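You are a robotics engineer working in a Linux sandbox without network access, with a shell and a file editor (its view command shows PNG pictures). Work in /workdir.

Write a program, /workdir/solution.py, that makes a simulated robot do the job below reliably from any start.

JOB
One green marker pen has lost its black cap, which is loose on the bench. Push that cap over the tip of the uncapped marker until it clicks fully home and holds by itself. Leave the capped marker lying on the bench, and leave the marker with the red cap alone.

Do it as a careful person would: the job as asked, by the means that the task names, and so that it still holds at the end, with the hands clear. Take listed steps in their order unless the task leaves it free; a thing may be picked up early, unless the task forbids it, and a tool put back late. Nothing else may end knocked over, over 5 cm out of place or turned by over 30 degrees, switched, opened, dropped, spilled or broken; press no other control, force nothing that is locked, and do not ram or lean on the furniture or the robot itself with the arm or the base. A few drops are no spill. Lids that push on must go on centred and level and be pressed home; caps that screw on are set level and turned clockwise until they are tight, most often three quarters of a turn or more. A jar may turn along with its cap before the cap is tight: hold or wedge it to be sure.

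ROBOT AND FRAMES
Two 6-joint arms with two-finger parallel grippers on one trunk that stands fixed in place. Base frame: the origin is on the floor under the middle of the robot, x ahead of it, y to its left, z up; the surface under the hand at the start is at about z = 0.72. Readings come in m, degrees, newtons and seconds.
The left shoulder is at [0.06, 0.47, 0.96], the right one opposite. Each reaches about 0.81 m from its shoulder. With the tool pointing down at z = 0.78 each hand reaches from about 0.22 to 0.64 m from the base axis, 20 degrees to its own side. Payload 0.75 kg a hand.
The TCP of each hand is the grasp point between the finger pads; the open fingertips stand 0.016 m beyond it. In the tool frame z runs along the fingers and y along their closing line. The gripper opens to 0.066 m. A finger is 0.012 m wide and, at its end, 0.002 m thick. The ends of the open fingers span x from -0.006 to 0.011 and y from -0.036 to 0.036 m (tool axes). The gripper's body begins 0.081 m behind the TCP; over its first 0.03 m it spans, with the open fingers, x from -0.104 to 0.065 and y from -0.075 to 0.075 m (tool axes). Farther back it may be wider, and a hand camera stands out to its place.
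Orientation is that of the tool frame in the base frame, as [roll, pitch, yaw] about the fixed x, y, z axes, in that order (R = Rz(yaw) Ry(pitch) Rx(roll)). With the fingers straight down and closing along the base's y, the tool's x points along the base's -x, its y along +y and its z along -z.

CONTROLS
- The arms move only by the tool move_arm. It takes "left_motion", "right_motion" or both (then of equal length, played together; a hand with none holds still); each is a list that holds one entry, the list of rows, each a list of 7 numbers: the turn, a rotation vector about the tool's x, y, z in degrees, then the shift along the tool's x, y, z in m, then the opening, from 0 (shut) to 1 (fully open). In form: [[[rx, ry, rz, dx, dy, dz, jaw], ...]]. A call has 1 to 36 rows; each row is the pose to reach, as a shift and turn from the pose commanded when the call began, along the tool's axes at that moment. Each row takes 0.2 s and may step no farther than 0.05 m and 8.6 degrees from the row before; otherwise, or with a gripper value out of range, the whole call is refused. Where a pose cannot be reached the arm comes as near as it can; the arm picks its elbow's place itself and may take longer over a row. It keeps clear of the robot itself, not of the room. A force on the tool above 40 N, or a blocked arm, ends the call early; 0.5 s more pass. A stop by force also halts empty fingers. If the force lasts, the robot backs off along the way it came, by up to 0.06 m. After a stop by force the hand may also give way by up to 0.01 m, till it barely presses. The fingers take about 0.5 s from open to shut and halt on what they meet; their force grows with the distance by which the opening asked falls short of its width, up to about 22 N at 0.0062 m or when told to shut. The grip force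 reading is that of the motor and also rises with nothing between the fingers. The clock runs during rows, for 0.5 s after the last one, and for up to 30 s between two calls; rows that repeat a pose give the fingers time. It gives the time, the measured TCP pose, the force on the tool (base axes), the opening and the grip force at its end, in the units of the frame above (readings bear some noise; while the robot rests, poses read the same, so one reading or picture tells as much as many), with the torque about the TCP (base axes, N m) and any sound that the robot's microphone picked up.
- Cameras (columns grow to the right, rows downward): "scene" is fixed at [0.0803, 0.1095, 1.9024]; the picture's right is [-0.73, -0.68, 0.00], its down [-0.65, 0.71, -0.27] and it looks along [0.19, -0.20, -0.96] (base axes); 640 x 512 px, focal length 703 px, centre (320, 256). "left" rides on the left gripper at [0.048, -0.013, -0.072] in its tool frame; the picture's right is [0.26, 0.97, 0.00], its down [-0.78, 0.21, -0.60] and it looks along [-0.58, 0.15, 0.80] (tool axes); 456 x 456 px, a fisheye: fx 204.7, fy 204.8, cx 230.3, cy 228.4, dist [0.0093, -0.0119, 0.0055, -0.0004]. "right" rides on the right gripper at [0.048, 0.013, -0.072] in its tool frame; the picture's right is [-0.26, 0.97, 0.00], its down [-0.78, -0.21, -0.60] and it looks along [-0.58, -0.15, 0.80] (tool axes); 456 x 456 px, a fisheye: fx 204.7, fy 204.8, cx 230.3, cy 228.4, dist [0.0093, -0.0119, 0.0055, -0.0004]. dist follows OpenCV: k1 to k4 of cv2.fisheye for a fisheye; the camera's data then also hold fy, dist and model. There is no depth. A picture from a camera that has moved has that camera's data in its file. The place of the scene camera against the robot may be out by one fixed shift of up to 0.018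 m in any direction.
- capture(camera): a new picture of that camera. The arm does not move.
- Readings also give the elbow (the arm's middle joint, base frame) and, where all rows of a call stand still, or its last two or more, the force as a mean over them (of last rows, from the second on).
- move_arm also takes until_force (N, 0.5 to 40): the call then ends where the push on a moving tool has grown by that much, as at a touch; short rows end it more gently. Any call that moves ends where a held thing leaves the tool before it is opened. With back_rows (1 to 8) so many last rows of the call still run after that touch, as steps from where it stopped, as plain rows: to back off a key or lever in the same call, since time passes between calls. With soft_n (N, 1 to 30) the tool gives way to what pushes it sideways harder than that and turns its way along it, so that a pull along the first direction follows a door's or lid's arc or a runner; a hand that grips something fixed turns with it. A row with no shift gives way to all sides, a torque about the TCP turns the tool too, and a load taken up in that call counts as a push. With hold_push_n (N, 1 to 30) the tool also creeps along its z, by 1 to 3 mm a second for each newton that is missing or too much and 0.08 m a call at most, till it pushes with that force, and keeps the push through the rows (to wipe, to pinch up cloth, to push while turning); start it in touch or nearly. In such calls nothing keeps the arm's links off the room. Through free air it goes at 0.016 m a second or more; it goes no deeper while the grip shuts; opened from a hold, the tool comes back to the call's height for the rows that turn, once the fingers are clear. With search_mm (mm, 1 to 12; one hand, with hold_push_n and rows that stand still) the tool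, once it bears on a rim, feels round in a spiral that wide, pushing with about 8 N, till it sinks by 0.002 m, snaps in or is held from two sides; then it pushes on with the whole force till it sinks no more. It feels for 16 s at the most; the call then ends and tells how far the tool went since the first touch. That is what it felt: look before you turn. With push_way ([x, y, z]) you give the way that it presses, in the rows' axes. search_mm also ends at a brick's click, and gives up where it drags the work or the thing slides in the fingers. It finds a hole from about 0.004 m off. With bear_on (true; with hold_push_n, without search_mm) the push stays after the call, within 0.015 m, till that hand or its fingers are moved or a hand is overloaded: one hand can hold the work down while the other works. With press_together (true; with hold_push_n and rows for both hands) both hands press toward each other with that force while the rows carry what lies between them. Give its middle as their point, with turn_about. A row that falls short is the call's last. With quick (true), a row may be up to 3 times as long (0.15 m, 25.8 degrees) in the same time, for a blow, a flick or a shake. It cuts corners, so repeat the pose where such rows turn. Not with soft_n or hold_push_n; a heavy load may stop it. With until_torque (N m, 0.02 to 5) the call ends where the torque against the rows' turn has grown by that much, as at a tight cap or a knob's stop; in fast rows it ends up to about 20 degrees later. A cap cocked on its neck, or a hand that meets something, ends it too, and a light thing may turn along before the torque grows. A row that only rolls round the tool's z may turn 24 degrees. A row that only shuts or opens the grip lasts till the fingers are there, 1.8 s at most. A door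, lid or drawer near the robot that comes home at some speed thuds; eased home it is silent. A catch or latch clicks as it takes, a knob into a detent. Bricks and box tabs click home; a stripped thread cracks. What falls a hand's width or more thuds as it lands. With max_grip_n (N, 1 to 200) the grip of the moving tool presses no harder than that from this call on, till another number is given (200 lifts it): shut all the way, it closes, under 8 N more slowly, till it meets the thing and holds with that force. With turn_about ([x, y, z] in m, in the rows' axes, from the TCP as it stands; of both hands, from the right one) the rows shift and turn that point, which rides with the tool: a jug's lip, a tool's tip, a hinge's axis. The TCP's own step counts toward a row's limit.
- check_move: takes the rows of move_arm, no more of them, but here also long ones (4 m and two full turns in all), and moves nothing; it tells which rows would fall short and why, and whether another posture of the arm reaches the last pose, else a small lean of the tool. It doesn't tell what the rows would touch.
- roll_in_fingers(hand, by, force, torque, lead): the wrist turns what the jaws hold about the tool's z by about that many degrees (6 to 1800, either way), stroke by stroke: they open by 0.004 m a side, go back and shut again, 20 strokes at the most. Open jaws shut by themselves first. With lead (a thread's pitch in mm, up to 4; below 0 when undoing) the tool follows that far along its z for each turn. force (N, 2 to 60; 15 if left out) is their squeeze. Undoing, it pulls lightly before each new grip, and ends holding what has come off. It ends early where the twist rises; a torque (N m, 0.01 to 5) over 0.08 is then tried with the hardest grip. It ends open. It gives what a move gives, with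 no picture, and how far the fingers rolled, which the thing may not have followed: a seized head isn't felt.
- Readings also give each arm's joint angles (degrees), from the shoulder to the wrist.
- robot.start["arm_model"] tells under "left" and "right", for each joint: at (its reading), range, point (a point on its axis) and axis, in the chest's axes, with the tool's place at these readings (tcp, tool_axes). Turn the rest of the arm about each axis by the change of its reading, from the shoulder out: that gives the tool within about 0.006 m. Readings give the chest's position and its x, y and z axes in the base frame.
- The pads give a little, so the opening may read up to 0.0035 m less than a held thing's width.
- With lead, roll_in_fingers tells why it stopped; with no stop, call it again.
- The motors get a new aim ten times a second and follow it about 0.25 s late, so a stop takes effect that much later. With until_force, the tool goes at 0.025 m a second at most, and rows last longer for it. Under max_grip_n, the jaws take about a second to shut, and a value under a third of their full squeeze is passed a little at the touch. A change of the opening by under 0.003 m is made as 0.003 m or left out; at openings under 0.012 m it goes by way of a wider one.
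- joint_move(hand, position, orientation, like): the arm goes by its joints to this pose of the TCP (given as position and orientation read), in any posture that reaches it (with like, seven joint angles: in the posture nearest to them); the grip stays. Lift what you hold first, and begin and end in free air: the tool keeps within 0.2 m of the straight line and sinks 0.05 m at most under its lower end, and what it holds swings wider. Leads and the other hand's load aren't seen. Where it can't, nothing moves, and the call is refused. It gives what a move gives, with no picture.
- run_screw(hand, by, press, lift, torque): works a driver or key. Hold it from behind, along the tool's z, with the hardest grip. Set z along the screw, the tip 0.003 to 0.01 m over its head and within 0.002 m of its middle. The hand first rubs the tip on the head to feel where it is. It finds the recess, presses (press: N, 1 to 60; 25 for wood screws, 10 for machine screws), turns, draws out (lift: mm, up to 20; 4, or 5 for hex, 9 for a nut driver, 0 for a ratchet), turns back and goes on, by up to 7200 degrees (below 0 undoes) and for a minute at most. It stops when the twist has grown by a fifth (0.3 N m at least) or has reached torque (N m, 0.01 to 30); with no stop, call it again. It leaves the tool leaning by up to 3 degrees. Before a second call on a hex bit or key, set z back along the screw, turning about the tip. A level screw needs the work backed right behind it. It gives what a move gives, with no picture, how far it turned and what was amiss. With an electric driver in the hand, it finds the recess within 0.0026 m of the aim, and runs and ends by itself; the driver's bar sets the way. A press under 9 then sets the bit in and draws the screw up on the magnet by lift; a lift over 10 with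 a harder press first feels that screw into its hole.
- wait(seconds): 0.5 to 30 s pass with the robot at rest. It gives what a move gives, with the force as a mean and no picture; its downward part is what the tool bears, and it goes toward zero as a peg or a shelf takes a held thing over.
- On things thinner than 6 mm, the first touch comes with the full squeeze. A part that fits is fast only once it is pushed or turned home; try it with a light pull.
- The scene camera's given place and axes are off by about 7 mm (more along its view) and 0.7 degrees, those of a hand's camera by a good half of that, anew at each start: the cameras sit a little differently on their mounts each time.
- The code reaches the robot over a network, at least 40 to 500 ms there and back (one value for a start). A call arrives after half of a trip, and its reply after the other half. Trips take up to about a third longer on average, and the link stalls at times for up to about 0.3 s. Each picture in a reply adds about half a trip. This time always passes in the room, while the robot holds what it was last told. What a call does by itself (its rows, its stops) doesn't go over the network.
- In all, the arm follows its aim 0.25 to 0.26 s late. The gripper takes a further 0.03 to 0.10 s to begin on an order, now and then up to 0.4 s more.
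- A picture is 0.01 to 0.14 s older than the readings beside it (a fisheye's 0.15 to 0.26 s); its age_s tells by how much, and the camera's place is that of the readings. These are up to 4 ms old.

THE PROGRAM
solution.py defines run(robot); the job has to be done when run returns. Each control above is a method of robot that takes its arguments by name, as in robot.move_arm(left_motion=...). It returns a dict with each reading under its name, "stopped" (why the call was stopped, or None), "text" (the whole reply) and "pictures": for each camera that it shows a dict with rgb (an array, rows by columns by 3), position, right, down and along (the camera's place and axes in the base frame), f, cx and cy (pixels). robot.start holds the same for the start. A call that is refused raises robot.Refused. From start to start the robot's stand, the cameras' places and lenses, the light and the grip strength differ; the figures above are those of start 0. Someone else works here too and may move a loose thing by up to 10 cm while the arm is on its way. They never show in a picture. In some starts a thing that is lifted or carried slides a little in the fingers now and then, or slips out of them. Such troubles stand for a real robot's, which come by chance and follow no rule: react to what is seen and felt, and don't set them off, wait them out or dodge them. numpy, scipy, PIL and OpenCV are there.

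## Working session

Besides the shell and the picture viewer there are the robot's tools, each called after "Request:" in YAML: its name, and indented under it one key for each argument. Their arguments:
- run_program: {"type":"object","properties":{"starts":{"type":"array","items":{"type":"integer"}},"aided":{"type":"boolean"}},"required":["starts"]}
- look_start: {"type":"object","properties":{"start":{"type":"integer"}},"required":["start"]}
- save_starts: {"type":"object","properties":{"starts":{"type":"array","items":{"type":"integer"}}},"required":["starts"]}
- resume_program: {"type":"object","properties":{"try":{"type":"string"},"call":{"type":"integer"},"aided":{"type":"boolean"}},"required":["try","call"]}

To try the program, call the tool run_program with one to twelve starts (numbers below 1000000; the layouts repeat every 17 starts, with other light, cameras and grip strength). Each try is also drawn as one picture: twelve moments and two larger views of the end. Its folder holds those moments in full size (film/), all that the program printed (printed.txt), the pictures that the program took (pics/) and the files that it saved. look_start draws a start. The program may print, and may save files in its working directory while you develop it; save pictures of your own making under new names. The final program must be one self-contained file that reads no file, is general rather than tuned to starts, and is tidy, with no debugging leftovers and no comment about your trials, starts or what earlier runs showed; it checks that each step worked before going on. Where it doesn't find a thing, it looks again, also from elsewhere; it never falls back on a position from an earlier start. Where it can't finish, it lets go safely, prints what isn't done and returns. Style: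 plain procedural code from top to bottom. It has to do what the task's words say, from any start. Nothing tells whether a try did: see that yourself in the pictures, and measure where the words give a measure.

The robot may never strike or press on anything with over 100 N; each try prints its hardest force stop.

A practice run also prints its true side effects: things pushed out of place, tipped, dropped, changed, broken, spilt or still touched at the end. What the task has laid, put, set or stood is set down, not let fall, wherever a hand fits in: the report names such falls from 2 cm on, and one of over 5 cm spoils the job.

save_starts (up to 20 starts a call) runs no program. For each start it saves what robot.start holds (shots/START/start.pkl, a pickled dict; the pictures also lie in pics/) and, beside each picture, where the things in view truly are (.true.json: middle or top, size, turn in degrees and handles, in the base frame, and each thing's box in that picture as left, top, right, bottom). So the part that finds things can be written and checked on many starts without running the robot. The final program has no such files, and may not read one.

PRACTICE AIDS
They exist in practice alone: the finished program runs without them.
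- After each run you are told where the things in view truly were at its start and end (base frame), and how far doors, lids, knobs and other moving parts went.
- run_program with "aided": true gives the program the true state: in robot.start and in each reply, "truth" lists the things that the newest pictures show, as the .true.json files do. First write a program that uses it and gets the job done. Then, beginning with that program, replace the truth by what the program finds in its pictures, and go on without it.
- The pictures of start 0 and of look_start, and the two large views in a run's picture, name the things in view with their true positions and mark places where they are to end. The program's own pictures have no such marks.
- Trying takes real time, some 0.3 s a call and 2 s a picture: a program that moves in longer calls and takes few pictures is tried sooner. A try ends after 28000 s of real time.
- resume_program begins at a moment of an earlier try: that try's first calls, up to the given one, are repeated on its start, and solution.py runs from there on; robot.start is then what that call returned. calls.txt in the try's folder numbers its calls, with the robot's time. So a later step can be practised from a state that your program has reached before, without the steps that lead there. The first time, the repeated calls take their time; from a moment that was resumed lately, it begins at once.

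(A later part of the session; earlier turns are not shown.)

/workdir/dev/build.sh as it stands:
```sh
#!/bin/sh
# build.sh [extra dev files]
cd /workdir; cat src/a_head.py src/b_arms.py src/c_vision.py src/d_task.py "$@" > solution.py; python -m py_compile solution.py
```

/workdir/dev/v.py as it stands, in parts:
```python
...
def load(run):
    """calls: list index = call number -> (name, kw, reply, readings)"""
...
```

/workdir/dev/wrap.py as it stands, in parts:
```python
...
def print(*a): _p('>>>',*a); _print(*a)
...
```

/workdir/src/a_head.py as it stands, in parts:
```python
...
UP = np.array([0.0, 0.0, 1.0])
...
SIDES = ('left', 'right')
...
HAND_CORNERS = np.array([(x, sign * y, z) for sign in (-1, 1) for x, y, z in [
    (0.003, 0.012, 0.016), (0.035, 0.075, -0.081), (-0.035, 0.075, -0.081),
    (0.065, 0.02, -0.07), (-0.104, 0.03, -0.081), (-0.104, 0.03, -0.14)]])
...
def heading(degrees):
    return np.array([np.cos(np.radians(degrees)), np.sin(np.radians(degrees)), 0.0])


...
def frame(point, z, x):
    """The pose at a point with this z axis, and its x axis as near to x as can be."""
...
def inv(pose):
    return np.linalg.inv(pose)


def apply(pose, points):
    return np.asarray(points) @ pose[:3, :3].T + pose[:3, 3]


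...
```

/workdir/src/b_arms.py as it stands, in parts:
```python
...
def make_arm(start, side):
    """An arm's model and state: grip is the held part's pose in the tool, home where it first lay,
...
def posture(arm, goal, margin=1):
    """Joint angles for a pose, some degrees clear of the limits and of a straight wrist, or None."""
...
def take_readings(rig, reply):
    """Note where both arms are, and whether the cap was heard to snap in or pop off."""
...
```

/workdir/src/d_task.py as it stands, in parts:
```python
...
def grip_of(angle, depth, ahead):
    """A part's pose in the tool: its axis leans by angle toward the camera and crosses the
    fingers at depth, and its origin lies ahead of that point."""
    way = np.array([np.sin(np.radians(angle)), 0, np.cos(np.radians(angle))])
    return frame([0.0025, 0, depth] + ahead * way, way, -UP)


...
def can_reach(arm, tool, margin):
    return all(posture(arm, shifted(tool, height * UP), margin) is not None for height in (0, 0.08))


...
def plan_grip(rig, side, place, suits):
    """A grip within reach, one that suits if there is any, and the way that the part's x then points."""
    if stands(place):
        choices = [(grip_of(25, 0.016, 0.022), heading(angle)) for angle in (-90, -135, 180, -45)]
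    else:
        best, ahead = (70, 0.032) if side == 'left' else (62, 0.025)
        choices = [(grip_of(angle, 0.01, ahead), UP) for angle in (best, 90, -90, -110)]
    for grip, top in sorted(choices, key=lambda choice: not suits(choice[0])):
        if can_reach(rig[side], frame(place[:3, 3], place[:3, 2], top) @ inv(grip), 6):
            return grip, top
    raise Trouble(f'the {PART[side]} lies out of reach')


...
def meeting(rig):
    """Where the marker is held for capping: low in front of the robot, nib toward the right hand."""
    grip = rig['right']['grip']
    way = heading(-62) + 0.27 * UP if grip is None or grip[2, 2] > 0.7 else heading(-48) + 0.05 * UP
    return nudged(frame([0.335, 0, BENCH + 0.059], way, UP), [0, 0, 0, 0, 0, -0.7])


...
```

Request:
run_program:
  starts: [200,201,202,203,204,205,206,207,208,209,210,211]

```text
start 200: the program ran to its end; ended at 166 s after 89 calls; force stops 0; side effects: none; picture: runs/026_start200/film.png
truly, at the start (base frame, m): black-ink marker pen middle [0.359, 0.111, 0.73], turned -53.0 degrees; contents card middle [0.505, 0.18, 0.72], turned -86.0 degrees; rubber stamp middle [0.515, 0.05, 0.759], turned -82.0 degrees; marker cap middle [0.35, -0.13, 0.744], turned -90.0 degrees; label roll middle [0.63, 0.25, 0.771], turned -90.0 degrees; ink pad middle [0.525, -0.06, 0.726], turned -90.0 degrees; print button middle [0.738, 0.125, 0.808], slid to -0.0 (shut 0.0, open 0.003); ink pad lid middle [0.597, -0.06, 0.732], turned to 170.0 degrees (shut 0.0, open 175.0); printer switch middle [0.74, 0.218, 0.809], turned to -10.0 degrees (shut -10.0, open 10.0); red-ink marker pen middle [0.535, -0.302, 0.73], turned 168.0 degrees; contents card middle [0.56, -0.2, 0.72],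 turned -104.0 degrees; marker cap middle [0.587, -0.313, 0.731], turned 168.0 degrees
truly, at the end (base frame, m): black-ink marker pen middle [0.362, 0.108, 0.73], turned -14.0 degrees; marker cap middle [0.371, 0.16, 0.73], turned -10.0 degrees; contents card middle [0.505, 0.18, 0.72], turned -86.0 degrees; red-ink marker pen middle [0.535, -0.302, 0.73], turned 168.0 degrees; contents card middle [0.56, -0.2, 0.72], turned -104.0 degrees; rubber stamp middle [0.515, 0.05, 0.759], turned -82.0 degrees; marker cap middle [0.587, -0.313, 0.731], turned 168.0 degrees; ink pad middle [0.525, -0.06, 0.726], turned -90.0 degrees; label roll middle [0.63, 0.25, 0.771], turned -90.0 degrees; polythene sleeve middle [0.56, -0.45, 0.72], its own corners [[0.461, -0.385, 0.72], [0.469, -0.525, 0.72], [0.658, -0.515, 0.72], [0.651, -0.375, 0.72]], 100% lying open; ink pad lid middle [0.597, -0.06, 0.732], turned to 170.0 degrees (shut 0.0, open 175.0); postal scale tare button middle [0.696, -0.128, 0.739], slid to -0.0 (shut 0.0, open 0.002); sponge middle [0.51, -0.61, 0.736]
truly, parts that move: print button slides from 0 (shut) to 3 (open) mm: -0 at the start, -0 to -0 on the way, -0 at the end; ink pad lid turns from 0 (shut) to 175 (open) degrees: 170 at the start, 170 to 170 on the way, 170 at the end; printer switch turns from -10 (shut) to 10 (open) degrees: -10 at the start, -10 to -10 on the way, -10 at the end; postal scale tare button slides from 0 (shut) to 2 (open) mm: -0 at the start, -0 to -0 on the way, -0 at the end
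The cap is on and the marker lies on the bench.

start 201: the program ran to its end; ended at 136 s after 75 calls; force stops 0; side effects: none; picture: runs/026_start201/film.png
truly, at the start (base frame, m): black-ink marker pen middle [0.359, 0.111, 0.73], turned -53.0 degrees; marker cap middle [0.35, -0.13, 0.744], turned -90.0 degrees; rubber stamp middle [0.515, 0.05, 0.759], turned -82.0 degrees; contents card middle [0.505, 0.18, 0.72], turned -86.0 degrees; ink pad middle [0.525, -0.06, 0.726], turned -90.0 degrees; label roll middle [0.63, 0.25, 0.771], turned -90.0 degrees; contents card middle [0.56, -0.2, 0.72], turned -104.0 degrees; ink pad lid middle [0.597, -0.06, 0.732], turned to 170.0 degrees (shut 0.0, open 175.0); red-ink marker pen middle [0.535, -0.302, 0.73], turned 168.0 degrees; print button middle [0.738, 0.125, 0.808], slid to -0.0 (shut 0.0, open 0.003); first bench drawer middle [0.416, 0.117, 0.589], slid to 0.0 (shut 0.0, open 0.32); printer switch middle [0.74, 0.218, 0.809], turned to -10.0 degrees (shut -10.0, open 10.0); marker cap middle [0.587, -0.313, 0.731], turned 168.0 degrees; label printer middle [0.819, 0.17, 0.762], turned -90.0 degrees
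truly, at the end (base frame, m): black-ink marker pen middle [0.359, 0.107, 0.73], turned -9.0 degrees; marker cap middle [0.366, 0.159, 0.73], turned -8.0 degrees; contents card middle [0.505, 0.18, 0.72], turned -86.0 degrees; red-ink marker pen middle [0.535, -0.302, 0.73], turned 168.0 degrees; contents card middle [0.56, -0.2, 0.72], turned -104.0 degrees; rubber stamp middle [0.515, 0.05, 0.759], turned -82.0 degrees; marker cap middle [0.587, -0.313, 0.731], turned 168.0 degrees; ink pad middle [0.525, -0.06, 0.726], turned -90.0 degrees; label roll middle [0.63, 0.25, 0.771], turned -90.0 degrees; second bench drawer middle [0.416, -0.32, 0.589], slid to 0.0 (shut 0.0, open 0.32); first bench drawer middle [0.416, 0.117, 0.589], slid to 0.0 (shut 0.0, open 0.32); polythene sleeve middle [0.56, -0.45, 0.72], its own corners [[0.461, -0.385, 0.72], [0.469, -0.525, 0.72], [0.658, -0.515, 0.72], [0.651, -0.375, 0.72]], 100% lying open; ink pad lid middle [0.597, -0.06, 0.732], turned to 170.0 degrees (shut 0.0, open 175.0); sponge middle [0.51, -0.61, 0.736]
truly, parts that move: ink pad lid turns from 0 (shut) to 175 (open) degrees: 170 at the start, 170 to 170 on the way, 170 at the end; print button slides from 0 (shut) to 3 (open) mm: -0 at the start, -0 to -0 on the way, -0 at the end; first bench drawer slides from 0 (shut) to 320 (open) mm: 0 at the start, 0 to 0 on the way, 0 at the end; printer switch turns from -10 (shut) to 10 (open) degrees: -10 at the start, -10 to -10 on the way, -10 at the end; second bench drawer slides from 0 (shut) to 320 (open) mm: 0 at the start, 0 to 0 on the way, 0 at the end; postal scale tare button slides from 0 (shut) to 2 (open) mm: -0 at the start, -0 to -0 on the way, -0 at the end
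The cap is on and the marker lies on the bench.

start 202: the program ran to its end; ended at 146 s after 85 calls; force stops 0; side effects: none; picture: runs/026_start202/film.png
truly, at the start (base frame, m): black-ink marker pen middle [0.359, 0.111, 0.73], turned -53.0 degrees; marker cap middle [0.35, -0.13, 0.744], turned -90.0 degrees; rubber stamp middle [0.515, 0.05, 0.759], turned -82.0 degrees; contents card middle [0.505, 0.18, 0.72], turned -86.0 degrees; ink pad middle [0.525, -0.06, 0.726], turned -90.0 degrees; contents card middle [0.56, -0.2, 0.72], turned -104.0 degrees; red-ink marker pen middle [0.535, -0.302, 0.73], turned 168.0 degrees; label roll middle [0.63, 0.25, 0.771], turned -90.0 degrees; ink pad lid middle [0.597, -0.06, 0.732], turned to 170.0 degrees (shut 0.0, open 175.0); marker cap middle [0.587, -0.313, 0.731], turned 168.0 degrees
truly, at the end (base frame, m): black-ink marker pen middle [0.36, 0.108, 0.73], turned -99.0 degrees; marker cap middle [0.367, 0.16, 0.731], turned -8.0 degrees; contents card middle [0.505, 0.18, 0.72], turned -86.0 degrees; red-ink marker pen middle [0.535, -0.302, 0.73], turned 168.0 degrees; contents card middle [0.56, -0.2, 0.72], turned -104.0 degrees; rubber stamp middle [0.515, 0.05, 0.759], turned -82.0 degrees; ink pad middle [0.525, -0.06, 0.726], turned -90.0 degrees; marker cap middle [0.587, -0.313, 0.731], turned 168.0 degrees; label roll middle [0.63, 0.25, 0.771], turned -90.0 degrees; ink pad lid middle [0.597, -0.06, 0.732], turned to 170.0 degrees (shut 0.0, open 175.0); polythene sleeve middle [0.56, -0.45, 0.72], its own corners [[0.461, -0.385, 0.72], [0.469, -0.525, 0.72], [0.658, -0.515, 0.72], [0.651, -0.375, 0.72]], 100% lying open
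truly, parts that move: ink pad lid turns from 0 (shut) to 175 (open) degrees: 170 at the start, 170 to 170 on the way, 170 at the end; printer switch turns from -10 (shut) to 10 (open) degrees: -10 at the start, -10 to -10 on the way, -10 at the end; print button slides from 0 (shut) to 3 (open) mm: -0 at the start, -0 to -0 on the way, -0 at the end; postal scale tare button slides from 0 (shut) to 2 (open) mm: -0 at the start, -0 to -0 on the way, -0 at the end
The cap is on and the marker lies on the bench.

start 203: the program ran to its end; ended at 141 s after 82 calls; force stops 0; side effects: none; picture: runs/026_start203/film.png
truly, at the start (base frame, m): black-ink marker pen middle [0.359, 0.111, 0.73], turned -53.0 degrees; marker cap middle [0.35, -0.13, 0.744], turned -90.0 degrees; red-ink marker pen middle [0.535, -0.302, 0.73], turned 168.0 degrees; contents card middle [0.56, -0.2, 0.72], turned -104.0 degrees; rubber stamp middle [0.515, 0.05, 0.759], turned -82.0 degrees; ink pad middle [0.525, -0.06, 0.726], turned -90.0 degrees; contents card middle [0.505, 0.18, 0.72], turned -86.0 degrees; marker cap middle [0.587, -0.313, 0.731], turned 168.0 degrees; ink pad lid middle [0.597, -0.06, 0.732], turned to 170.0 degrees (shut 0.0, open 175.0); label roll middle [0.63, 0.25, 0.771], turned -90.0 degrees; polythene sleeve middle [0.56, -0.45, 0.72], its own corners [[0.461, -0.385, 0.72], [0.469, -0.525, 0.72], [0.658, -0.515, 0.72], [0.651, -0.375, 0.72]], 100% lying open; postal scale tare button middle [0.696, -0.128, 0.739], slid to -0.0 (shut 0.0, open 0.002)
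truly, at the end (base frame, m): black-ink marker pen middle [0.362, 0.108, 0.73], turned -14.0 degrees; marker cap middle [0.368, 0.161, 0.731], turned -7.0 degrees; contents card middle [0.505, 0.18, 0.72], turned -86.0 degrees; red-ink marker pen middle [0.535, -0.302, 0.73], turned 168.0 degrees; contents card middle [0.56, -0.2, 0.72], turned -104.0 degrees; rubber stamp middle [0.515, 0.05, 0.759], turned -82.0 degrees; ink pad middle [0.525, -0.06, 0.726], turned -90.0 degrees; marker cap middle [0.587, -0.313, 0.731], turned 168.0 degrees; label roll middle [0.63, 0.25, 0.771], turned -90.0 degrees; polythene sleeve middle [0.56, -0.45, 0.72], its own corners [[0.461, -0.385, 0.72], [0.469, -0.525, 0.72], [0.658, -0.515, 0.72], [0.651, -0.375, 0.72]], 100% lying open; ink pad lid middle [0.597, -0.06, 0.732], turned to 170.0 degrees (shut 0.0, open 175.0); postal scale tare button middle [0.696, -0.128, 0.739], slid to -0.0 (shut 0.0, open 0.002); print button middle [0.738, 0.125, 0.808], slid to -0.0 (shut 0.0, open 0.003); sponge middle [0.51, -0.61, 0.736]
truly, parts that move: ink pad lid turns from 0 (shut) to 175 (open) degrees: 170 at the start, 170 to 170 on the way, 170 at the end; postal scale tare button slides from 0 (shut) to 2 (open) mm: -0 at the start, -0 to -0 on the way, -0 at the end; printer switch turns from -10 (shut) to 10 (open) degrees: -10 at the start, -10 to -10 on the way, -10 at the end; print button slides from 0 (shut) to 3 (open) mm: -0 at the start, -0 to -0 on the way, -0 at the end
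The cap is on and the marker lies on the bench.

start 204: the program ran to its end; ended at 179 s after 102 calls; force stops 0; side effects: none; picture: runs/026_start204/film.png
truly, at the start (base frame, m): black-ink marker pen middle [0.359, 0.061, 0.73], turned -53.0 degrees; marker cap middle [0.35, -0.18, 0.744], turned -90.0 degrees; rubber stamp middle [0.515, 0.0, 0.759], turned -82.0 degrees; red-ink marker pen middle [0.535, -0.352, 0.73], turned 168.0 degrees; contents card middle [0.505, 0.13, 0.72], turned -86.0 degrees; contents card middle [0.56, -0.25, 0.72], turned -104.0 degrees; marker cap middle [0.587, -0.363, 0.731], turned 168.0 degrees; ink pad middle [0.525, -0.11, 0.726], turned -90.0 degrees; label roll middle [0.63, 0.2, 0.771], turned -90.0 degrees; ink pad lid middle [0.597, -0.11, 0.732], turned to 170.0 degrees (shut 0.0, open 175.0); polythene sleeve middle [0.56, -0.5, 0.72], its own corners [[0.461, -0.435, 0.72], [0.469, -0.575, 0.72], [0.658, -0.565, 0.72], [0.651, -0.425, 0.72]], 100% lying open; postal scale tare button middle [0.696, -0.178, 0.739], slid to -0.0 (shut 0.0, open 0.002); first bench drawer middle [0.416, 0.067, 0.589], slid to 0.0 (shut 0.0, open 0.32); print button middle [0.738, 0.075, 0.808], slid to -0.0 (shut 0.0, open 0.003)
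truly, at the end (base frame, m): black-ink marker pen middle [0.358, 0.061, 0.73], turned -110.0 degrees; marker cap middle [0.365, 0.113, 0.731], turned -8.0 degrees; contents card middle [0.505, 0.13, 0.72], turned -86.0 degrees; red-ink marker pen middle [0.535, -0.352, 0.73], turned 168.0 degrees; contents card middle [0.56, -0.25, 0.72], turned -104.0 degrees; ink pad middle [0.525, -0.11, 0.726], turned -90.0 degrees; label roll middle [0.63, 0.2, 0.771], turned -90.0 degrees; marker cap middle [0.587, -0.363, 0.731], turned 168.0 degrees; rubber stamp middle [0.515, 0.0, 0.759], turned -82.0 degrees; ink pad lid middle [0.597, -0.11, 0.732], turned to 170.0 degrees (shut 0.0, open 175.0); second bench drawer middle [0.416, -0.37, 0.589], slid to 0.0 (shut 0.0, open 0.32); first bench drawer middle [0.416, 0.067, 0.589], slid to 0.0 (shut 0.0, open 0.32); polythene sleeve middle [0.56, -0.5, 0.72], its own corners [[0.461, -0.435, 0.72], [0.469, -0.575, 0.72], [0.658, -0.565, 0.72], [0.651, -0.425, 0.72]], 100% lying open; postal scale tare button middle [0.696, -0.178, 0.739], slid to -0.0 (shut 0.0, open 0.002)
truly, parts that move: ink pad lid turns from 0 (shut) to 175 (open) degrees: 170 at the start, 170 to 170 on the way, 170 at the end; postal scale tare button slides from 0 (shut) to 2 (open) mm: -0 at the start, -0 to -0 on the way, -0 at the end; first bench drawer slides from 0 (shut) to 320 (open) mm: 0 at the start, 0 to 0 on the way, 0 at the end; print button slides from 0 (shut) to 3 (open) mm: -0 at the start, -0 to -0 on the way, -0 at the end; second bench drawer slides from 0 (shut) to 320 (open) mm: 0 at the start, 0 to 0 on the way, 0 at the end; printer switch turns from -10 (shut) to 10 (open) degrees: -10 at the start, -10 to -10 on the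 way, -10 at the end
The cap is on and the marker lies on the bench.

start 205: the program ran to its end; ended at 141 s after 73 calls; force stops 0; side effects: none; picture: runs/026_start205/film.png
truly, at the start (base frame, m): black-ink marker pen middle [0.359, 0.161, 0.73], turned -53.0 degrees; marker cap middle [0.35, -0.08, 0.744], turned -90.0 degrees; contents card middle [0.505, 0.23, 0.72], turned -86.0 degrees; label roll middle [0.63, 0.3, 0.771], turned -90.0 degrees; rubber stamp middle [0.515, 0.1, 0.759], turned -82.0 degrees; printer switch middle [0.74, 0.268, 0.809], turned to -10.0 degrees (shut -10.0, open 10.0); ink pad middle [0.525, -0.01, 0.726], turned -90.0 degrees; print button middle [0.738, 0.175, 0.808], slid to -0.0 (shut 0.0, open 0.003); contents card middle [0.56, -0.15, 0.72], turned -104.0 degrees; red-ink marker pen middle [0.535, -0.252, 0.73], turned 168.0 degrees; ink pad lid middle [0.597, -0.01, 0.732], turned to 170.0 degrees (shut 0.0, open 175.0); marker cap middle [0.587, -0.263, 0.731], turned 168.0 degrees; label printer middle [0.819, 0.22, 0.762], turned -90.0 degrees; first bench drawer middle [0.416, 0.167, 0.589], slid to 0.0 (shut 0.0, open 0.32); label printer lid middle [0.852, 0.22, 0.83], turned to -0.0 degrees (shut 0.0, open 100.0)
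truly, at the end (base frame, m): black-ink marker pen middle [0.358, 0.159, 0.73], turned -56.0 degrees; marker cap middle [0.366, 0.211, 0.731], turned -8.0 degrees; contents card middle [0.505, 0.23, 0.72], turned -86.0 degrees; red-ink marker pen middle [0.535, -0.252, 0.73], turned 168.0 degrees; rubber stamp middle [0.515, 0.1, 0.759], turned -82.0 degrees; contents card middle [0.56, -0.15, 0.72], turned -104.0 degrees; marker cap middle [0.587, -0.263, 0.731], turned 168.0 degrees; second bench drawer middle [0.416, -0.27, 0.589], slid to 0.0 (shut 0.0, open 0.32); first bench drawer middle [0.416, 0.167, 0.589], slid to 0.0 (shut 0.0, open 0.32); label roll middle [0.63, 0.3, 0.771], turned -90.0 degrees; polythene sleeve middle [0.56, -0.4, 0.72], its own corners [[0.461, -0.335, 0.72], [0.469, -0.475, 0.72], [0.658, -0.465, 0.72], [0.651, -0.325, 0.72]], 100% lying open; ink pad middle [0.525, -0.01, 0.726], turned -90.0 degrees; ink pad lid middle [0.597, -0.01, 0.732], turned to 170.0 degrees (shut 0.0, open 175.0); sponge middle [0.51, -0.56, 0.736]; printer switch middle [0.74, 0.268, 0.809], turned to -10.0 degrees (shut -10.0, open 10.0); print button middle [0.738, 0.175, 0.808], slid to -0.0 (shut 0.0, open 0.003)
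truly, parts that move: printer switch turns from -10 (shut) to 10 (open) degrees: -10 at the start, -10 to -10 on the way, -10 at the end; print button slides from 0 (shut) to 3 (open) mm: -0 at the start, -0 to -0 on the way, -0 at the end; ink pad lid turns from 0 (shut) to 175 (open) degrees: 170 at the start, 170 to 170 on the way, 170 at the end; first bench drawer slides from 0 (shut) to 320 (open) mm: 0 at the start, 0 to 0 on the way, 0 at the end; label printer lid turns from 0 (shut) to 100 (open) degrees: -0 at the start, -0 to -0 on the way, -0 at the end; second bench drawer slides from 0 (shut) to 320 (open) mm: 0 at the start, 0 to 0 on the way, 0 at the end; postal scale tare button slides from 0 (shut) to 2 (open) mm: -0 at the start, -0 to -0 on the way, -0 at the end
The cap is on and the marker lies on the bench.

start 206: the program ran to its end; ended at 146 s after 76 calls; force stops 0; side effects: none; picture: runs/026_start206/film.png
truly, at the start (base frame, m): black-ink marker pen middle [0.359, 0.111, 0.73], turned -53.0 degrees; marker cap middle [0.35, -0.13, 0.744], turned -90.0 degrees; contents card middle [0.505, 0.18, 0.72], turned -86.0 degrees; rubber stamp middle [0.515, 0.05, 0.759], turned -82.0 degrees; ink pad middle [0.525, -0.06, 0.726], turned -90.0 degrees; label roll middle [0.63, 0.25, 0.771], turned -90.0 degrees; contents card middle [0.56, -0.2, 0.72], turned -104.0 degrees; red-ink marker pen middle [0.535, -0.302, 0.73], turned 168.0 degrees; ink pad lid middle [0.597, -0.06, 0.732], turned to 170.0 degrees (shut 0.0, open 175.0); print button middle [0.738, 0.125, 0.808], slid to -0.0 (shut 0.0, open 0.003); printer switch middle [0.74, 0.218, 0.809], turned to -10.0 degrees (shut -10.0, open 10.0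); marker cap middle [0.587, -0.313, 0.731], turned 168.0 degrees; postal scale tare button middle [0.696, -0.128, 0.739], slid to -0.0 (shut 0.0, open 0.002)
truly, at the end (base frame, m): black-ink marker pen middle [0.362, 0.107, 0.73], turned -14.0 degrees; marker cap middle [0.369, 0.159, 0.731], turned -8.0 degrees; contents card middle [0.505, 0.18, 0.72], turned -86.0 degrees; red-ink marker pen middle [0.535, -0.302, 0.73], turned 168.0 degrees; contents card middle [0.56, -0.2, 0.72], turned -104.0 degrees; rubber stamp middle [0.515, 0.05, 0.759], turned -82.0 degrees; ink pad middle [0.525, -0.06, 0.726], turned -90.0 degrees; marker cap middle [0.587, -0.313, 0.731], turned 168.0 degrees; label roll middle [0.63, 0.25, 0.771], turned -90.0 degrees; polythene sleeve middle [0.56, -0.45, 0.72], its own corners [[0.461, -0.385, 0.72], [0.469, -0.525, 0.72], [0.659, -0.515, 0.72], [0.651, -0.375, 0.72]], 100% lying open; ink pad lid middle [0.597, -0.06, 0.732], turned to 170.0 degrees (shut 0.0, open 175.0); postal scale tare button middle [0.696, -0.128, 0.739], slid to -0.0 (shut 0.0, open 0.002); sponge middle [0.51, -0.61, 0.736]
truly, parts that move: ink pad lid turns from 0 (shut) to 175 (open) degrees: 170 at the start, 170 to 170 on the way, 170 at the end; print button slides from 0 (shut) to 3 (open) mm: -0 at the start, -0 to -0 on the way, -0 at the end; printer switch turns from -10 (shut) to 10 (open) degrees: -10 at the start, -10 to -10 on the way, -10 at the end; postal scale tare button slides from 0 (shut) to 2 (open) mm: -0 at the start, -0 to -0 on the way, -0 at the end
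The cap is on and the marker lies on the bench.

start 207: the program ran to its end; ended at 196 s after 110 calls; force stops 0; side effects: none; picture: runs/026_start207/film.png
truly, at the start (base frame, m): black-ink marker pen middle [0.359, 0.061, 0.73], turned -53.0 degrees; marker cap middle [0.35, -0.18, 0.744], turned -90.0 degrees; contents card middle [0.505, 0.13, 0.72], turned -86.0 degrees; rubber stamp middle [0.515, 0.0, 0.759], turned -82.0 degrees; label roll middle [0.63, 0.2, 0.771], turned -90.0 degrees; ink pad middle [0.525, -0.11, 0.726], turned -90.0 degrees; red-ink marker pen middle [0.535, -0.352, 0.73], turned 168.0 degrees; contents card middle [0.56, -0.25, 0.72], turned -104.0 degrees; ink pad lid middle [0.597, -0.11, 0.732], turned to 170.0 degrees (shut 0.0, open 175.0); print button middle [0.738, 0.075, 0.808], slid to -0.0 (shut 0.0, open 0.003); printer switch middle [0.74, 0.168, 0.809], turned to -10.0 degrees (shut -10.0, open 10.0); marker cap middle [0.587, -0.363, 0.731], turned 168.0 degrees; label printer middle [0.819, 0.12, 0.762], turned -90.0 degrees; polythene sleeve middle [0.56, -0.5, 0.72], its own corners [[0.461, -0.435, 0.72], [0.469, -0.575, 0.72], [0.658, -0.565, 0.72], [0.651, -0.425, 0.72]], 100% lying open
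truly, at the end (base frame, m): black-ink marker pen middle [0.358, 0.068, 0.73], turned -14.0 degrees; marker cap middle [0.367, 0.12, 0.731], turned -9.0 degrees; contents card middle [0.505, 0.13, 0.72], turned -86.0 degrees; red-ink marker pen middle [0.535, -0.352, 0.73], turned 168.0 degrees; contents card middle [0.56, -0.25, 0.72], turned -104.0 degrees; ink pad middle [0.525, -0.11, 0.726], turned -90.0 degrees; label roll middle [0.63, 0.2, 0.771], turned -90.0 degrees; marker cap middle [0.587, -0.363, 0.731], turned 168.0 degrees; rubber stamp middle [0.515, 0.0, 0.759], turned -82.0 degrees; ink pad lid middle [0.597, -0.11, 0.732], turned to 170.0 degrees (shut 0.0, open 175.0); polythene sleeve middle [0.56, -0.5, 0.72], its own corners [[0.461, -0.435, 0.72], [0.469, -0.575, 0.72], [0.658, -0.565, 0.72], [0.651, -0.425, 0.72]], 100% lying open; postal scale tare button middle [0.696, -0.178, 0.739], slid to -0.0 (shut 0.0, open 0.002)
truly, parts that move: ink pad lid turns from 0 (shut) to 175 (open) degrees: 170 at the start, 170 to 170 on the way, 170 at the end; print button slides from 0 (shut) to 3 (open) mm: -0 at the start, -0 to -0 on the way, -0 at the end; printer switch turns from -10 (shut) to 10 (open) degrees: -10 at the start, -10 to -10 on the way, -10 at the end; postal scale tare button slides from 0 (shut) to 2 (open) mm: -0 at the start, -0 to -0 on the way, -0 at the end
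The cap is on and the marker lies on the bench.

start 208: the program ran to its end; ended at 148 s after 74 calls; force stops 0; side effects: none; picture: runs/026_start208/film.png
truly, at the start (base frame, m): black-ink marker pen middle [0.359, 0.161, 0.73], turned -53.0 degrees; marker cap middle [0.35, -0.08, 0.744], turned -90.0 degrees; rubber stamp middle [0.515, 0.1, 0.759], turned -82.0 degrees; contents card middle [0.505, 0.23, 0.72], turned -86.0 degrees; ink pad middle [0.525, -0.01, 0.726], turned -90.0 degrees; contents card middle [0.56, -0.15, 0.72], turned -104.0 degrees; label roll middle [0.63, 0.3, 0.771], turned -90.0 degrees; red-ink marker pen middle [0.535, -0.252, 0.73], turned 168.0 degrees; ink pad lid middle [0.597, -0.01, 0.732], turned to 170.0 degrees (shut 0.0, open 175.0); marker cap middle [0.587, -0.263, 0.731], turned 168.0 degrees; print button middle [0.738, 0.175, 0.808], slid to -0.0 (shut 0.0, open 0.003); first bench drawer middle [0.416, 0.167, 0.589], slid to 0.0 (shut 0.0, open 0.32); printer switch middle [0.74, 0.268, 0.809], turned to -10.0 degrees (shut -10.0, open 10.0); postal scale tare button middle [0.696, -0.078, 0.739], slid to -0.0 (shut 0.0, open 0.002); second bench drawer middle [0.416, -0.27, 0.589], slid to 0.0 (shut 0.0, open 0.32)
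truly, at the end (base frame, m): black-ink marker pen middle [0.359, 0.158, 0.73], turned -95.0 degrees; marker cap middle [0.367, 0.21, 0.731], turned -8.0 degrees; contents card middle [0.505, 0.23, 0.72], turned -86.0 degrees; red-ink marker pen middle [0.535, -0.252, 0.73], turned 168.0 degrees; rubber stamp middle [0.515, 0.1, 0.759], turned -82.0 degrees; contents card middle [0.56, -0.15, 0.72], turned -104.0 degrees; marker cap middle [0.587, -0.263, 0.731], turned 168.0 degrees; second bench drawer middle [0.416, -0.27, 0.589], slid to 0.0 (shut 0.0, open 0.32); label roll middle [0.63, 0.3, 0.771], turned -90.0 degrees; first bench drawer middle [0.416, 0.167, 0.589], slid to 0.0 (shut 0.0, open 0.32); polythene sleeve middle [0.56, -0.4, 0.72], its own corners [[0.461, -0.335, 0.72], [0.469, -0.475, 0.72], [0.658, -0.465, 0.72], [0.651, -0.325, 0.72]], 100% lying open; ink pad middle [0.525, -0.01, 0.726], turned -90.0 degrees; ink pad lid middle [0.597, -0.01, 0.732], turned to 170.0 degrees (shut 0.0, open 175.0); sponge middle [0.51, -0.56, 0.736]; postal scale tare button middle [0.696, -0.078, 0.739], slid to -0.0 (shut 0.0, open 0.002)
truly, parts that move: ink pad lid turns from 0 (shut) to 175 (open) degrees: 170 at the start, 170 to 170 on the way, 170 at the end; print button slides from 0 (shut) to 3 (open) mm: -0 at the start, -0 to -0 on the way, -0 at the end; first bench drawer slides from 0 (shut) to 320 (open) mm: 0 at the start, 0 to 0 on the way, 0 at the end; printer switch turns from -10 (shut) to 10 (open) degrees: -10 at the start, -10 to -10 on the way, -10 at the end; postal scale tare button slides from 0 (shut) to 2 (open) mm: -0 at the start, -0 to -0 on the way, -0 at the end; second bench drawer slides from 0 (shut) to 320 (open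) mm: 0 at the start, 0 to 0 on the way, 0 at the end
The cap is on and the marker lies on the bench.

start 209: the program ran to its end; ended at 139 s after 81 calls; force stops 0; side effects: none; picture: runs/026_start209/film.png
truly, at the start (base frame, m): black-ink marker pen middle [0.359, 0.111, 0.73], turned -53.0 degrees; marker cap middle [0.35, -0.13, 0.744], turned -90.0 degrees; rubber stamp middle [0.515, 0.05, 0.759], turned -82.0 degrees; contents card middle [0.505, 0.18, 0.72], turned -86.0 degrees; ink pad middle [0.525, -0.06, 0.726], turned -90.0 degrees; red-ink marker pen middle [0.535, -0.302, 0.73], turned 168.0 degrees; contents card middle [0.56, -0.2, 0.72], turned -104.0 degrees; label roll middle [0.63, 0.25, 0.771], turned -90.0 degrees; ink pad lid middle [0.597, -0.06, 0.732], turned to 170.0 degrees (shut 0.0, open 175.0); marker cap middle [0.587, -0.313, 0.731], turned 168.0 degrees; first bench drawer middle [0.416, 0.117, 0.589], slid to 0.0 (shut 0.0, open 0.32)
truly, at the end (base frame, m): black-ink marker pen middle [0.357, 0.111, 0.73], turned -150.0 degrees; marker cap middle [0.363, 0.163, 0.731], turned -7.0 degrees; contents card middle [0.505, 0.18, 0.72], turned -86.0 degrees; red-ink marker pen middle [0.535, -0.302, 0.73], turned 168.0 degrees; contents card middle [0.56, -0.2, 0.72], turned -104.0 degrees; rubber stamp middle [0.515, 0.05, 0.759], turned -82.0 degrees; ink pad middle [0.525, -0.06, 0.726], turned -90.0 degrees; marker cap middle [0.587, -0.313, 0.731], turned 168.0 degrees; label roll middle [0.63, 0.25, 0.771], turned -90.0 degrees; second bench drawer middle [0.416, -0.32, 0.589], slid to 0.0 (shut 0.0, open 0.32); first bench drawer middle [0.416, 0.117, 0.589], slid to 0.0 (shut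 0.0, open 0.32); polythene sleeve middle [0.56, -0.45, 0.72], its own corners [[0.461, -0.385, 0.72], [0.469, -0.525, 0.72], [0.658, -0.515, 0.72], [0.651, -0.375, 0.72]], 100% lying open; ink pad lid middle [0.597, -0.06, 0.732], turned to 170.0 degrees (shut 0.0, open 175.0); sponge middle [0.51, -0.61, 0.736]
truly, parts that move: ink pad lid turns from 0 (shut) to 175 (open) degrees: 170 at the start, 170 to 170 on the way, 170 at the end; first bench drawer slides from 0 (shut) to 320 (open) mm: 0 at the start, 0 to 0 on the way, 0 at the end; second bench drawer slides from 0 (shut) to 320 (open) mm: 0 at the start, 0 to 0 on the way, 0 at the end; printer switch turns from -10 (shut) to 10 (open) degrees: -10 at the start, -10 to -10 on the way, -10 at the end; print button slides from 0 (shut) to 3 (open) mm: -0 at the start, -0 to -0 on the way, -0 at the end; postal scale tare button slides from 0 (shut) to 2 (open) mm: -0 at the start, -0 to -0 on the way, -0 at the end
The cap is on and the marker lies on the bench.

start 210: the program ran to its end; ended at 144 s after 75 calls; force stops 0; side effects: none; picture: runs/026_start210/film.png
truly, at the start (base frame, m): black-ink marker pen middle [0.359, 0.061, 0.73], turned -53.0 degrees; contents card middle [0.505, 0.13, 0.72], turned -86.0 degrees; rubber stamp middle [0.515, 0.0, 0.759], turned -82.0 degrees; label roll middle [0.63, 0.2, 0.771], turned -90.0 degrees; red-ink marker pen middle [0.535, -0.352, 0.73], turned 168.0 degrees; marker cap middle [0.35, -0.18, 0.744], turned -90.0 degrees; contents card middle [0.56, -0.25, 0.72], turned -104.0 degrees; ink pad middle [0.525, -0.11, 0.726], turned -90.0 degrees; marker cap middle [0.587, -0.363, 0.731], turned 168.0 degrees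; first bench drawer middle [0.416, 0.067, 0.589], slid to 0.0 (shut 0.0, open 0.32); print button middle [0.738, 0.075, 0.808], slid to -0.0 (shut 0.0, open 0.003); printer switch middle [0.74, 0.168, 0.809], turned to -10.0 degrees (shut -10.0, open 10.0); ink pad lid middle [0.597, -0.11, 0.732], turned to 170.0 degrees (shut 0.0, open 175.0); polythene sleeve middle [0.56, -0.5, 0.72], its own corners [[0.461, -0.435, 0.72], [0.469, -0.575, 0.72], [0.658, -0.565, 0.72], [0.651, -0.425, 0.72]], 100% lying open; postal scale tare button middle [0.696, -0.178, 0.739], slid to -0.0 (shut 0.0, open 0.002); label printer middle [0.819, 0.12, 0.762], turned -90.0 degrees
truly, at the end (base frame, m): black-ink marker pen middle [0.355, 0.067, 0.73], turned 179.0 degrees; marker cap middle [0.361, 0.12, 0.731], turned -7.0 degrees; contents card middle [0.505, 0.13, 0.72], turned -86.0 degrees; red-ink marker pen middle [0.535, -0.352, 0.73], turned 168.0 degrees; contents card middle [0.56, -0.25, 0.72], turned -104.0 degrees; ink pad middle [0.525, -0.11, 0.726], turned -90.0 degrees; label roll middle [0.63, 0.2, 0.771], turned -90.0 degrees; marker cap middle [0.587, -0.363, 0.731], turned 168.0 degrees; rubber stamp middle [0.515, 0.0, 0.759], turned -82.0 degrees; ink pad lid middle [0.597, -0.11, 0.732], turned to 170.0 degrees (shut 0.0, open 175.0); second bench drawer middle [0.416, -0.37, 0.589], slid to 0.0 (shut 0.0, open 0.32); first bench drawer middle [0.416, 0.067, 0.589], slid to 0.0 (shut 0.0, open 0.32); polythene sleeve middle [0.56, -0.5, 0.72], its own corners [[0.461, -0.435, 0.72], [0.469, -0.575, 0.72], [0.658, -0.565, 0.72], [0.651, -0.425, 0.72]], 100% lying open; postal scale tare button middle [0.696, -0.178, 0.739], slid to -0.0 (shut 0.0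, open 0.002)
truly, parts that move: first bench drawer slides from 0 (shut) to 320 (open) mm: 0 at the start, 0 to 0 on the way, 0 at the end; print button slides from 0 (shut) to 3 (open) mm: -0 at the start, -0 to -0 on the way, -0 at the end; printer switch turns from -10 (shut) to 10 (open) degrees: -10 at the start, -10 to -10 on the way, -10 at the end; ink pad lid turns from 0 (shut) to 175 (open) degrees: 170 at the start, 170 to 170 on the way, 170 at the end; postal scale tare button slides from 0 (shut) to 2 (open) mm: -0 at the start, -0 to -0 on the way, -0 at the end; second bench drawer slides from 0 (shut) to 320 (open) mm: 0 at the start, 0 to 0 on the way, 0 at the end
The cap is on and the marker lies on the bench.

start 211: the program ran to its end; ended at 136 s after 78 calls; force stops 0; side effects: none; picture: runs/026_start211/film.png
truly, at the start (base frame, m): black-ink marker pen middle [0.359, 0.161, 0.73], turned -53.0 degrees; marker cap middle [0.35, -0.08, 0.744], turned -90.0 degrees; contents card middle [0.505, 0.23, 0.72], turned -86.0 degrees; rubber stamp middle [0.515, 0.1, 0.759], turned -82.0 degrees; label roll middle [0.63, 0.3, 0.771], turned -90.0 degrees; ink pad middle [0.525, -0.01, 0.726], turned -90.0 degrees; red-ink marker pen middle [0.535, -0.252, 0.73], turned 168.0 degrees; contents card middle [0.56, -0.15, 0.72], turned -104.0 degrees; ink pad lid middle [0.597, -0.01, 0.732], turned to 170.0 degrees (shut 0.0, open 175.0); printer switch middle [0.74, 0.268, 0.809], turned to -10.0 degrees (shut -10.0, open 10.0); marker cap middle [0.587, -0.263, 0.731], turned 168.0 degrees; print button middle [0.738, 0.175, 0.808], slid to -0.0 (shut 0.0, open 0.003)
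truly, at the end (base frame, m): black-ink marker pen middle [0.363, 0.158, 0.73], turned -14.0 degrees; marker cap middle [0.371, 0.21, 0.731], turned -9.0 degrees; contents card middle [0.505, 0.23, 0.72], turned -86.0 degrees; red-ink marker pen middle [0.535, -0.252, 0.73], turned 168.0 degrees; rubber stamp middle [0.515, 0.1, 0.759], turned -82.0 degrees; contents card middle [0.56, -0.15, 0.72], turned -104.0 degrees; marker cap middle [0.587, -0.263, 0.731], turned 168.0 degrees; first bench drawer middle [0.416, 0.167, 0.589], slid to 0.0 (shut 0.0, open 0.32); second bench drawer middle [0.416, -0.27, 0.589], slid to 0.0 (shut 0.0, open 0.32); label roll middle [0.63, 0.3, 0.771], turned -90.0 degrees; polythene sleeve middle [0.56, -0.4, 0.72], its own corners [[0.461, -0.335, 0.72], [0.469, -0.475, 0.72], [0.658, -0.465, 0.72], [0.651, -0.325, 0.72]], 100% lying open; ink pad middle [0.525, -0.01, 0.726], turned -90.0 degrees; ink pad lid middle [0.597, -0.01, 0.732], turned to 170.0 degrees (shut 0.0, open 175.0); sponge middle [0.51, -0.56, 0.736]; printer switch middle [0.74, 0.268, 0.809], turned to -10.0 degrees (shut -10.0, open 10.0); print button middle [0.738, 0.175, 0.808], slid to -0.0 (shut 0.0, open 0.003)
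truly, parts that move: ink pad lid turns from 0 (shut) to 175 (open) degrees: 170 at the start, 170 to 170 on the way, 170 at the end; printer switch turns from -10 (shut) to 10 (open) degrees: -10 at the start, -10 to -10 on the way, -10 at the end; print button slides from 0 (shut) to 3 (open) mm: -0 at the start, -0 to -0 on the way, -0 at the end; second bench drawer slides from 0 (shut) to 320 (open) mm: 0 at the start, 0 to 0 on the way, 0 at the end; first bench drawer slides from 0 (shut) to 320 (open) mm: 0 at the start, 0 to 0 on the way, 0 at the end; postal scale tare button slides from 0 (shut) to 2 (open) mm: -0 at the start, -0 to -0 on the way, -0 at the end
The cap is on and the marker lies on the bench.
```

```bash
cd /workdir && cut -c1-160 runs/026_start204/trace.txt; echo; cut -c1-160 runs/026_start207/trace.txt | grep -v measure; for r in runs/026*; do echo $r $(grep "check_grip marker" $r/trace.txt | sed 's/.*ang//' | tr '\n' '|'); done
```

```text
  5.3 #3 lens_offset [-1.7, 0.8, 2.9] 0.90 n=2
  5.3 #3 calibrate [-1.7, 0.8, 2.9]
  5.3 #4 lens_offset [1.8, 2.3, -2.2] 0.91 n=2
  5.3 #4 calibrate [1.8, 2.3, -2.2]
  5.3 #6 survey cap [(2.3, [0.346, -0.17, 0.731], [0.0, 0.1, -1.0]), (0.75, [0.384, -0.201, 0.729], [0.7, -0.7, -0.0])]
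 18.7 #9 survey cap [(2.68, [0.354, -0.175, 0.723], [0.0, 0.0, -1.0]), (0.73, [0.384, -0.201, 0.729], [0.7, -0.7, -0.0])]
 31.5 #17 check_grip cap ang 29 at [9.3, 0.1, 33.5] 0.82
 33.5 #18 take right [0.353, -0.178, 0.723] [0.021, -0.084, -0.996]
 39.2 #21 survey marker [(2.37, [0.382, 0.067, 0.703], [0.2, 1.0, -0.0]), (1.78, [0.368, -0.01, 0.704], [-0.2, -1.0, 0.1])]
 48.0 #24 survey marker [(2.69, [0.363, 0.082, 0.727], [0.2, 1.0, 0.0]), (1.28, [0.352, 0.013, 0.727], [-0.1, -1.0, 0.0])]
 62.6 #37 check_grip marker ang 91 at [33.8, -0.6, 10.3] 0.82
 65.4 #38 take left [0.36, 0.081, 0.731] [0.154, 0.987, 0.042]
 68.2 #40 check_grip marker ang 91 at [34.2, -0.5, 10.0] 0.73
 71.0 #42 check_grip marker ang 91 at [34.0, -0.3, 10.4] 0.82
 75.0 #44 ease_off left blocked 5.9
 78.8 #46 lay marker
 78.8 #48 survey marker [(2.67, [0.335, 0.217, 0.733], [-0.0, 1.0, 0.1]), (1.38, [0.335, 0.148, 0.735], [0.0, -1.0, 0.0])]
 85.8 #51 survey marker [(2.62, [0.336, 0.216, 0.727], [0.0, 1.0, 0.0]), (1.24, [0.336, 0.147, 0.73], [-0.0, -1.0, 0.1])]
 96.6 #59 check_grip marker ang 70 at [32.2, -0.2, 20.3] 0.65
 99.4 #60 take left [0.33, 0.216, 0.728] [0.004, 1.0, 0.016]
109.6 #63 check_grip marker ang 70 at [32.5, 0.2, 20.4] 0.79
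113.0 #65 check_grip cap ang 27 at [9.2, -0.5, 33.5] 0.87
113.0 #67 measure_pair off [5.3, 15.6, 47.7] [5.9, -2.6] sh [0.82, 0.83, 0.71, 0.81, 13.0] | ang 69 at [32.2, 0.4, 21.2] | ang 22 at [9.0, -0.1, 32.2]
119.8 #71 measure_pair off [-3.2, 1.7, 42.4] [0.5, -0.3] sh [0.79, 0.86, 0.75, 0.85, 1.0] | ang 69 at [32.2, 0.4, 20.7] | ang 21 at [9.9, -0.5, 31.4]
122.7 #75 measure_pair off [0.3, 1.1, 33.6] [-0.4, 0.2] sh [0.83, 0.86, 0.8, 0.8, 1.0] | ang 70 at [32.3, 0.1, 20.6] | ang 21 at [9.8, -0.3, 31.4]
125.5 #79 measure_pair off [-1.2, 1.1, 23.7] [-0.1, -0.1] sh [0.82, 0.88, 0.85, 0.78, 1.0] | ang 70 at [32.4, 0.5, 20.2] | ang 21 at [9.8, -0.5, 31.5]
128.3 #83 measure_pair off [0.0, 1.2, 14.2] [0.1, 0.3] sh [0.88, 0.89, 0.75, 0.77, 1.0] | ang 70 at [32.7, 0.4, 19.9] | ang 21 at [9.8, -0.4, 31.7]
134.0 #86 ['heard: snap']
134.0 #86 push 14 depth 14.9
135.4 #87 push -6 depth 15.0
155.0 #93 check_grip capped ang 70 at [32.7, 0.4, 19.9] 0.46
158.4 #95 check_grip capped ang 70 at [32.7, 0.4, 19.9] 0.48
163.2 #97 ease_off left blocked 2.1
167.1 #99 lay capped
167.1 #101 survey capped [(1.31, [0.363, 0.082, 0.726], [0.2, 1.0, -0.0])]
179.4 >>> The cap is on and the marker lies on the bench.

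  4.0 #3 lens_offset [-0.6, -1.8, -0.4] 0.97 n=2
  4.0 #3 calibrate [-0.6, -1.8, -0.4]
  4.0 #4 lens_offset [0.9, 5.3, -3.9] 0.93 n=2
  4.0 #4 calibrate [0.9, 5.3, -3.9]
  4.0 #6 survey cap [(2.12, [0.345, -0.18, 0.726], [0.0, 0.0, -1.0]), (0.93, [0.388, -0.218, 0.726], [0.1, 0.2, -1.0])]
 18.8 #9 survey cap [(2.45, [0.352, -0.177, 0.721], [0.0, -0.0, -1.0]), (0.63, [0.466, -0.099, 0.72], [-0.0, -0.1, -1.0])]
 33.5 #17 check_grip cap ang 27 at [12.9, 1.1, 35.4] 0.86
 35.9 #18 take right [0.351, -0.18, 0.722] [0.037, -0.027, -0.999]
 41.8 #21 survey marker [(3.24, [0.365, 0.091, 0.726], [0.1, 1.0, 0.1]), (1.92, [0.358, 0.017, 0.717], [-0.1, -1.0, 0.0])]
 51.7 #24 survey marker [(3.12, [0.365, 0.094, 0.733], [0.1, 1.0, 0.1]), (1.47, [0.355, 0.02, 0.727], [-0.1, -1.0, -0.0])]
 66.0 #36 check_grip marker ang 90 at [34.3, 0.5, 9.9] 0.85
 68.8 #37 take left [0.367, 0.092, 0.735] [0.127, 0.989, 0.074]
 71.3 #39 check_grip marker ang 90 at [35.1, 0.3, 10.3] 0.72
 74.1 #41 check_grip marker ang 90 at [34.2, 0.3, 10.9] 0.84
 78.2 #43 ease_off left blocked 1.5
 83.2 #45 lay marker
 83.2 #47 survey marker [(2.94, [0.33, 0.22, 0.733], [0.0, 1.0, 0.1]), (1.89, [0.327, 0.145, 0.729], [-0.0, -1.0, -0.0])]
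 90.3 #50 survey marker [(2.78, [0.332, 0.222, 0.733], [0.0, 1.0, 0.0]), (1.44, [0.329, 0.152, 0.733], [-0.0, -1.0, 0.0])]
103.2 #59 check_grip marker ang 71 at [33.9, 0.4, 19.7] 0.69
106.0 #60 take left [0.332, 0.22, 0.733] [0.025, 0.998, 0.053]
116.3 #63 check_grip marker ang 71 at [34.5, 0.6, 19.9] 0.81
121.2 #66 check_grip cap ang 27 at [11.8, -0.6, 35.6] 0.89
146.3 #94 ['heard: snap']
146.3 #94 push 14 depth 5.3
147.9 #95 push -6 depth 5.5
167.8 #101 check_grip capped ang 67 at [34.5, 0.6, 24.0] 0.62
171.7 #103 check_grip capped ang 67 at [34.6, 0.5, 22.7] 0.59
177.1 #105 ease_off left blocked 4.9
182.1 #107 lay capped
182.1 #109 survey capped [(1.43, [0.366, 0.104, 0.73], [0.2, 1.0, -0.0])]
196.0 >>> The cap is on and the marker lies on the bench.
runs/026_start200 70 at [33.1, 0.8, 19.7] 0.74| 70 at [34.1, -0.1, 20.3] 0.84|
runs/026_start201 69 at [31.9, -0.7, 19.5] 0.73| 69 at [30.9, 0.1, 19.4] 0.85|
runs/026_start202 71 at [34.9, 0.7, 18.6] 0.63| 69 at [34.4, 0.4, 20.4] 0.77|
runs/026_start203 68 at [32.4, 0.3, 20.2] 0.79| 67 at [32.0, -0.3, 21.3] 0.89|
runs/026_start204 91 at [33.8, -0.6, 10.3] 0.82| 91 at [34.2, -0.5, 10.0] 0.73| 91 at [34.0, -0.3, 10.4] 0.82| 70 at [32.2, -0.2, 20.3] 0.65| 70 at [32.5, 0.2, 20.4] 0.79|
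runs/026_start205 70 at [33.2, 0.6, 20.0] 0.77| 70 at [33.1, 0.4, 20.4] 0.85|
runs/026_start206 70 at [33.5, -0.1, 19.4] 0.80| 71 at [32.3, 0.6, 23.3] 0.84|
runs/026_start207 90 at [34.3, 0.5, 9.9] 0.85| 90 at [35.1, 0.3, 10.3] 0.72| 90 at [34.2, 0.3, 10.9] 0.84| 71 at [33.9, 0.4, 19.7] 0.69| 71 at [34.5, 0.6, 19.9] 0.81|
runs/026_start208 70 at [33.7, -0.2, 20.5] 0.80| 70 at [33.2, -0.3, 21.0] 0.84|
runs/026_start209 68 at [31.8, -0.8, 21.2] 0.73| 68 at [31.0, -0.1, 21.5] 0.83|
runs/026_start210 69 at [34.0, -0.0, 19.7] 0.66| 69 at [34.7, -1.0, 19.7] 0.81|
runs/026_start211 70 at [32.9, 1.1, 20.1] 0.70| 70 at [33.7, 0.9, 21.0] 0.71|
```

```bash
cd /workdir && cat > /tmp/g76.py <<'E'
exec(open('/workdir/dev/v.py').read())
rng=np.random.default_rng(0)
for ang in (70,74,76,78,90):
    ok=[];room=[]
    for n in (0,3,6,9,300,301,302):
        st=pickle.load(open(f'shots/{n}/start.pkl','rb')); rig={'mated':False}; rig.update({s:make_arm(st,s) for s in SIDES}); take_readings(rig,st)
        arm=rig['left']; g=grip_of(ang,0.01,0.032)
        for k in range(15):
            place=frame(np.array([0.364,0.089,0.728])+rng.normal(0,0.006,3),heading(82+rng.normal(0,2))+rng.normal(0.01,0.04)*UP,UP)
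            ok.append(can_reach(arm,place@inv(g),6))
        rig['right']['grip']=grip_of(25,0.016,0.022); arm['grip']=g
        T=meeting(rig)@inv(g); a=posture(arm,T)
        room.append((None if a is None else np.degrees(min(*(a-arm['range'][:,0]),*(arm['range'][:,1]-a),a[4]-0.1)).round(0),round(float(apply(T,HAND_CORNERS)[:,2].min()),3)))
    print(ang,np.mean(ok),room[:4])
a=posture(arm,frame([0.364,0.089,0.728],heading(82),UP)@inv(grip_of(70,0.01,0.032))); print(np.degrees(a),np.degrees(arm['range']).T)
E
python /tmp/g76.py; grep -n "82" dev/src_v1/d_task.py dev/src_v2/d_task.py
```

```text
70 0.6857142857142857 [(np.float64(27.0), 0.754), (np.float64(27.0), 0.754), (np.float64(26.0), 0.754), (np.float64(27.0), 0.754)]
74 0.9714285714285714 [(np.float64(26.0), 0.76), (np.float64(26.0), 0.76), (np.float64(26.0), 0.76), (np.float64(26.0), 0.76)]
76 0.9904761904761905 [(np.float64(26.0), 0.759), (np.float64(26.0), 0.759), (np.float64(26.0), 0.759), (np.float64(26.0), 0.759)]
78 1.0 [(np.float64(25.0), 0.759), (np.float64(25.0), 0.759), (np.float64(25.0), 0.759), (np.float64(25.0), 0.759)]
90 1.0 [(np.float64(22.0), 0.759), (np.float64(22.0), 0.759), (np.float64(22.0), 0.759), (np.float64(22.0), 0.759)]
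[ 59.256  61.882  52.634 -12.526  81.574 -35.196] [[-175. -104.    2. -175. -105. -175.]
 [ 175.   70.  178.  175.  126.  175.]]
dev/src_v1/d_task.py:73:        angles, ahead = ((70, 82, -110), 0.032) if side == 'left' else ((62, -115), 0.025)
dev/src_v2/d_task.py:73:        angles, ahead = ((70, 82, -110), 0.032) if side == 'left' else ((62, -115), 0.025)
```

```bash
cd /workdir && python - <<'E'
def sub(path, old, new):
    s=open(path).read(); assert s.count(old)==1,(path,old,s.count(old)); open(path,'w').write(s.replace(old,new))
d='src/d_task.py'
sub(d,'''        best, ahead = (70, 0.032) if side == 'left' else (62, 0.025)
        choices = [(grip_of(angle, 0.01, ahead), UP) for angle in (best, 90, -90, -110)]
''','''        leans, ahead = ([70, 76], 0.032) if side == 'left' else ([62], 0.025)
        choices = [(grip_of(angle, 0.01, ahead), UP) for angle in leans + [90, -90, -110]]
''')
E
dev/build.sh dev/wrap.py && echo built
```

```text
built
```

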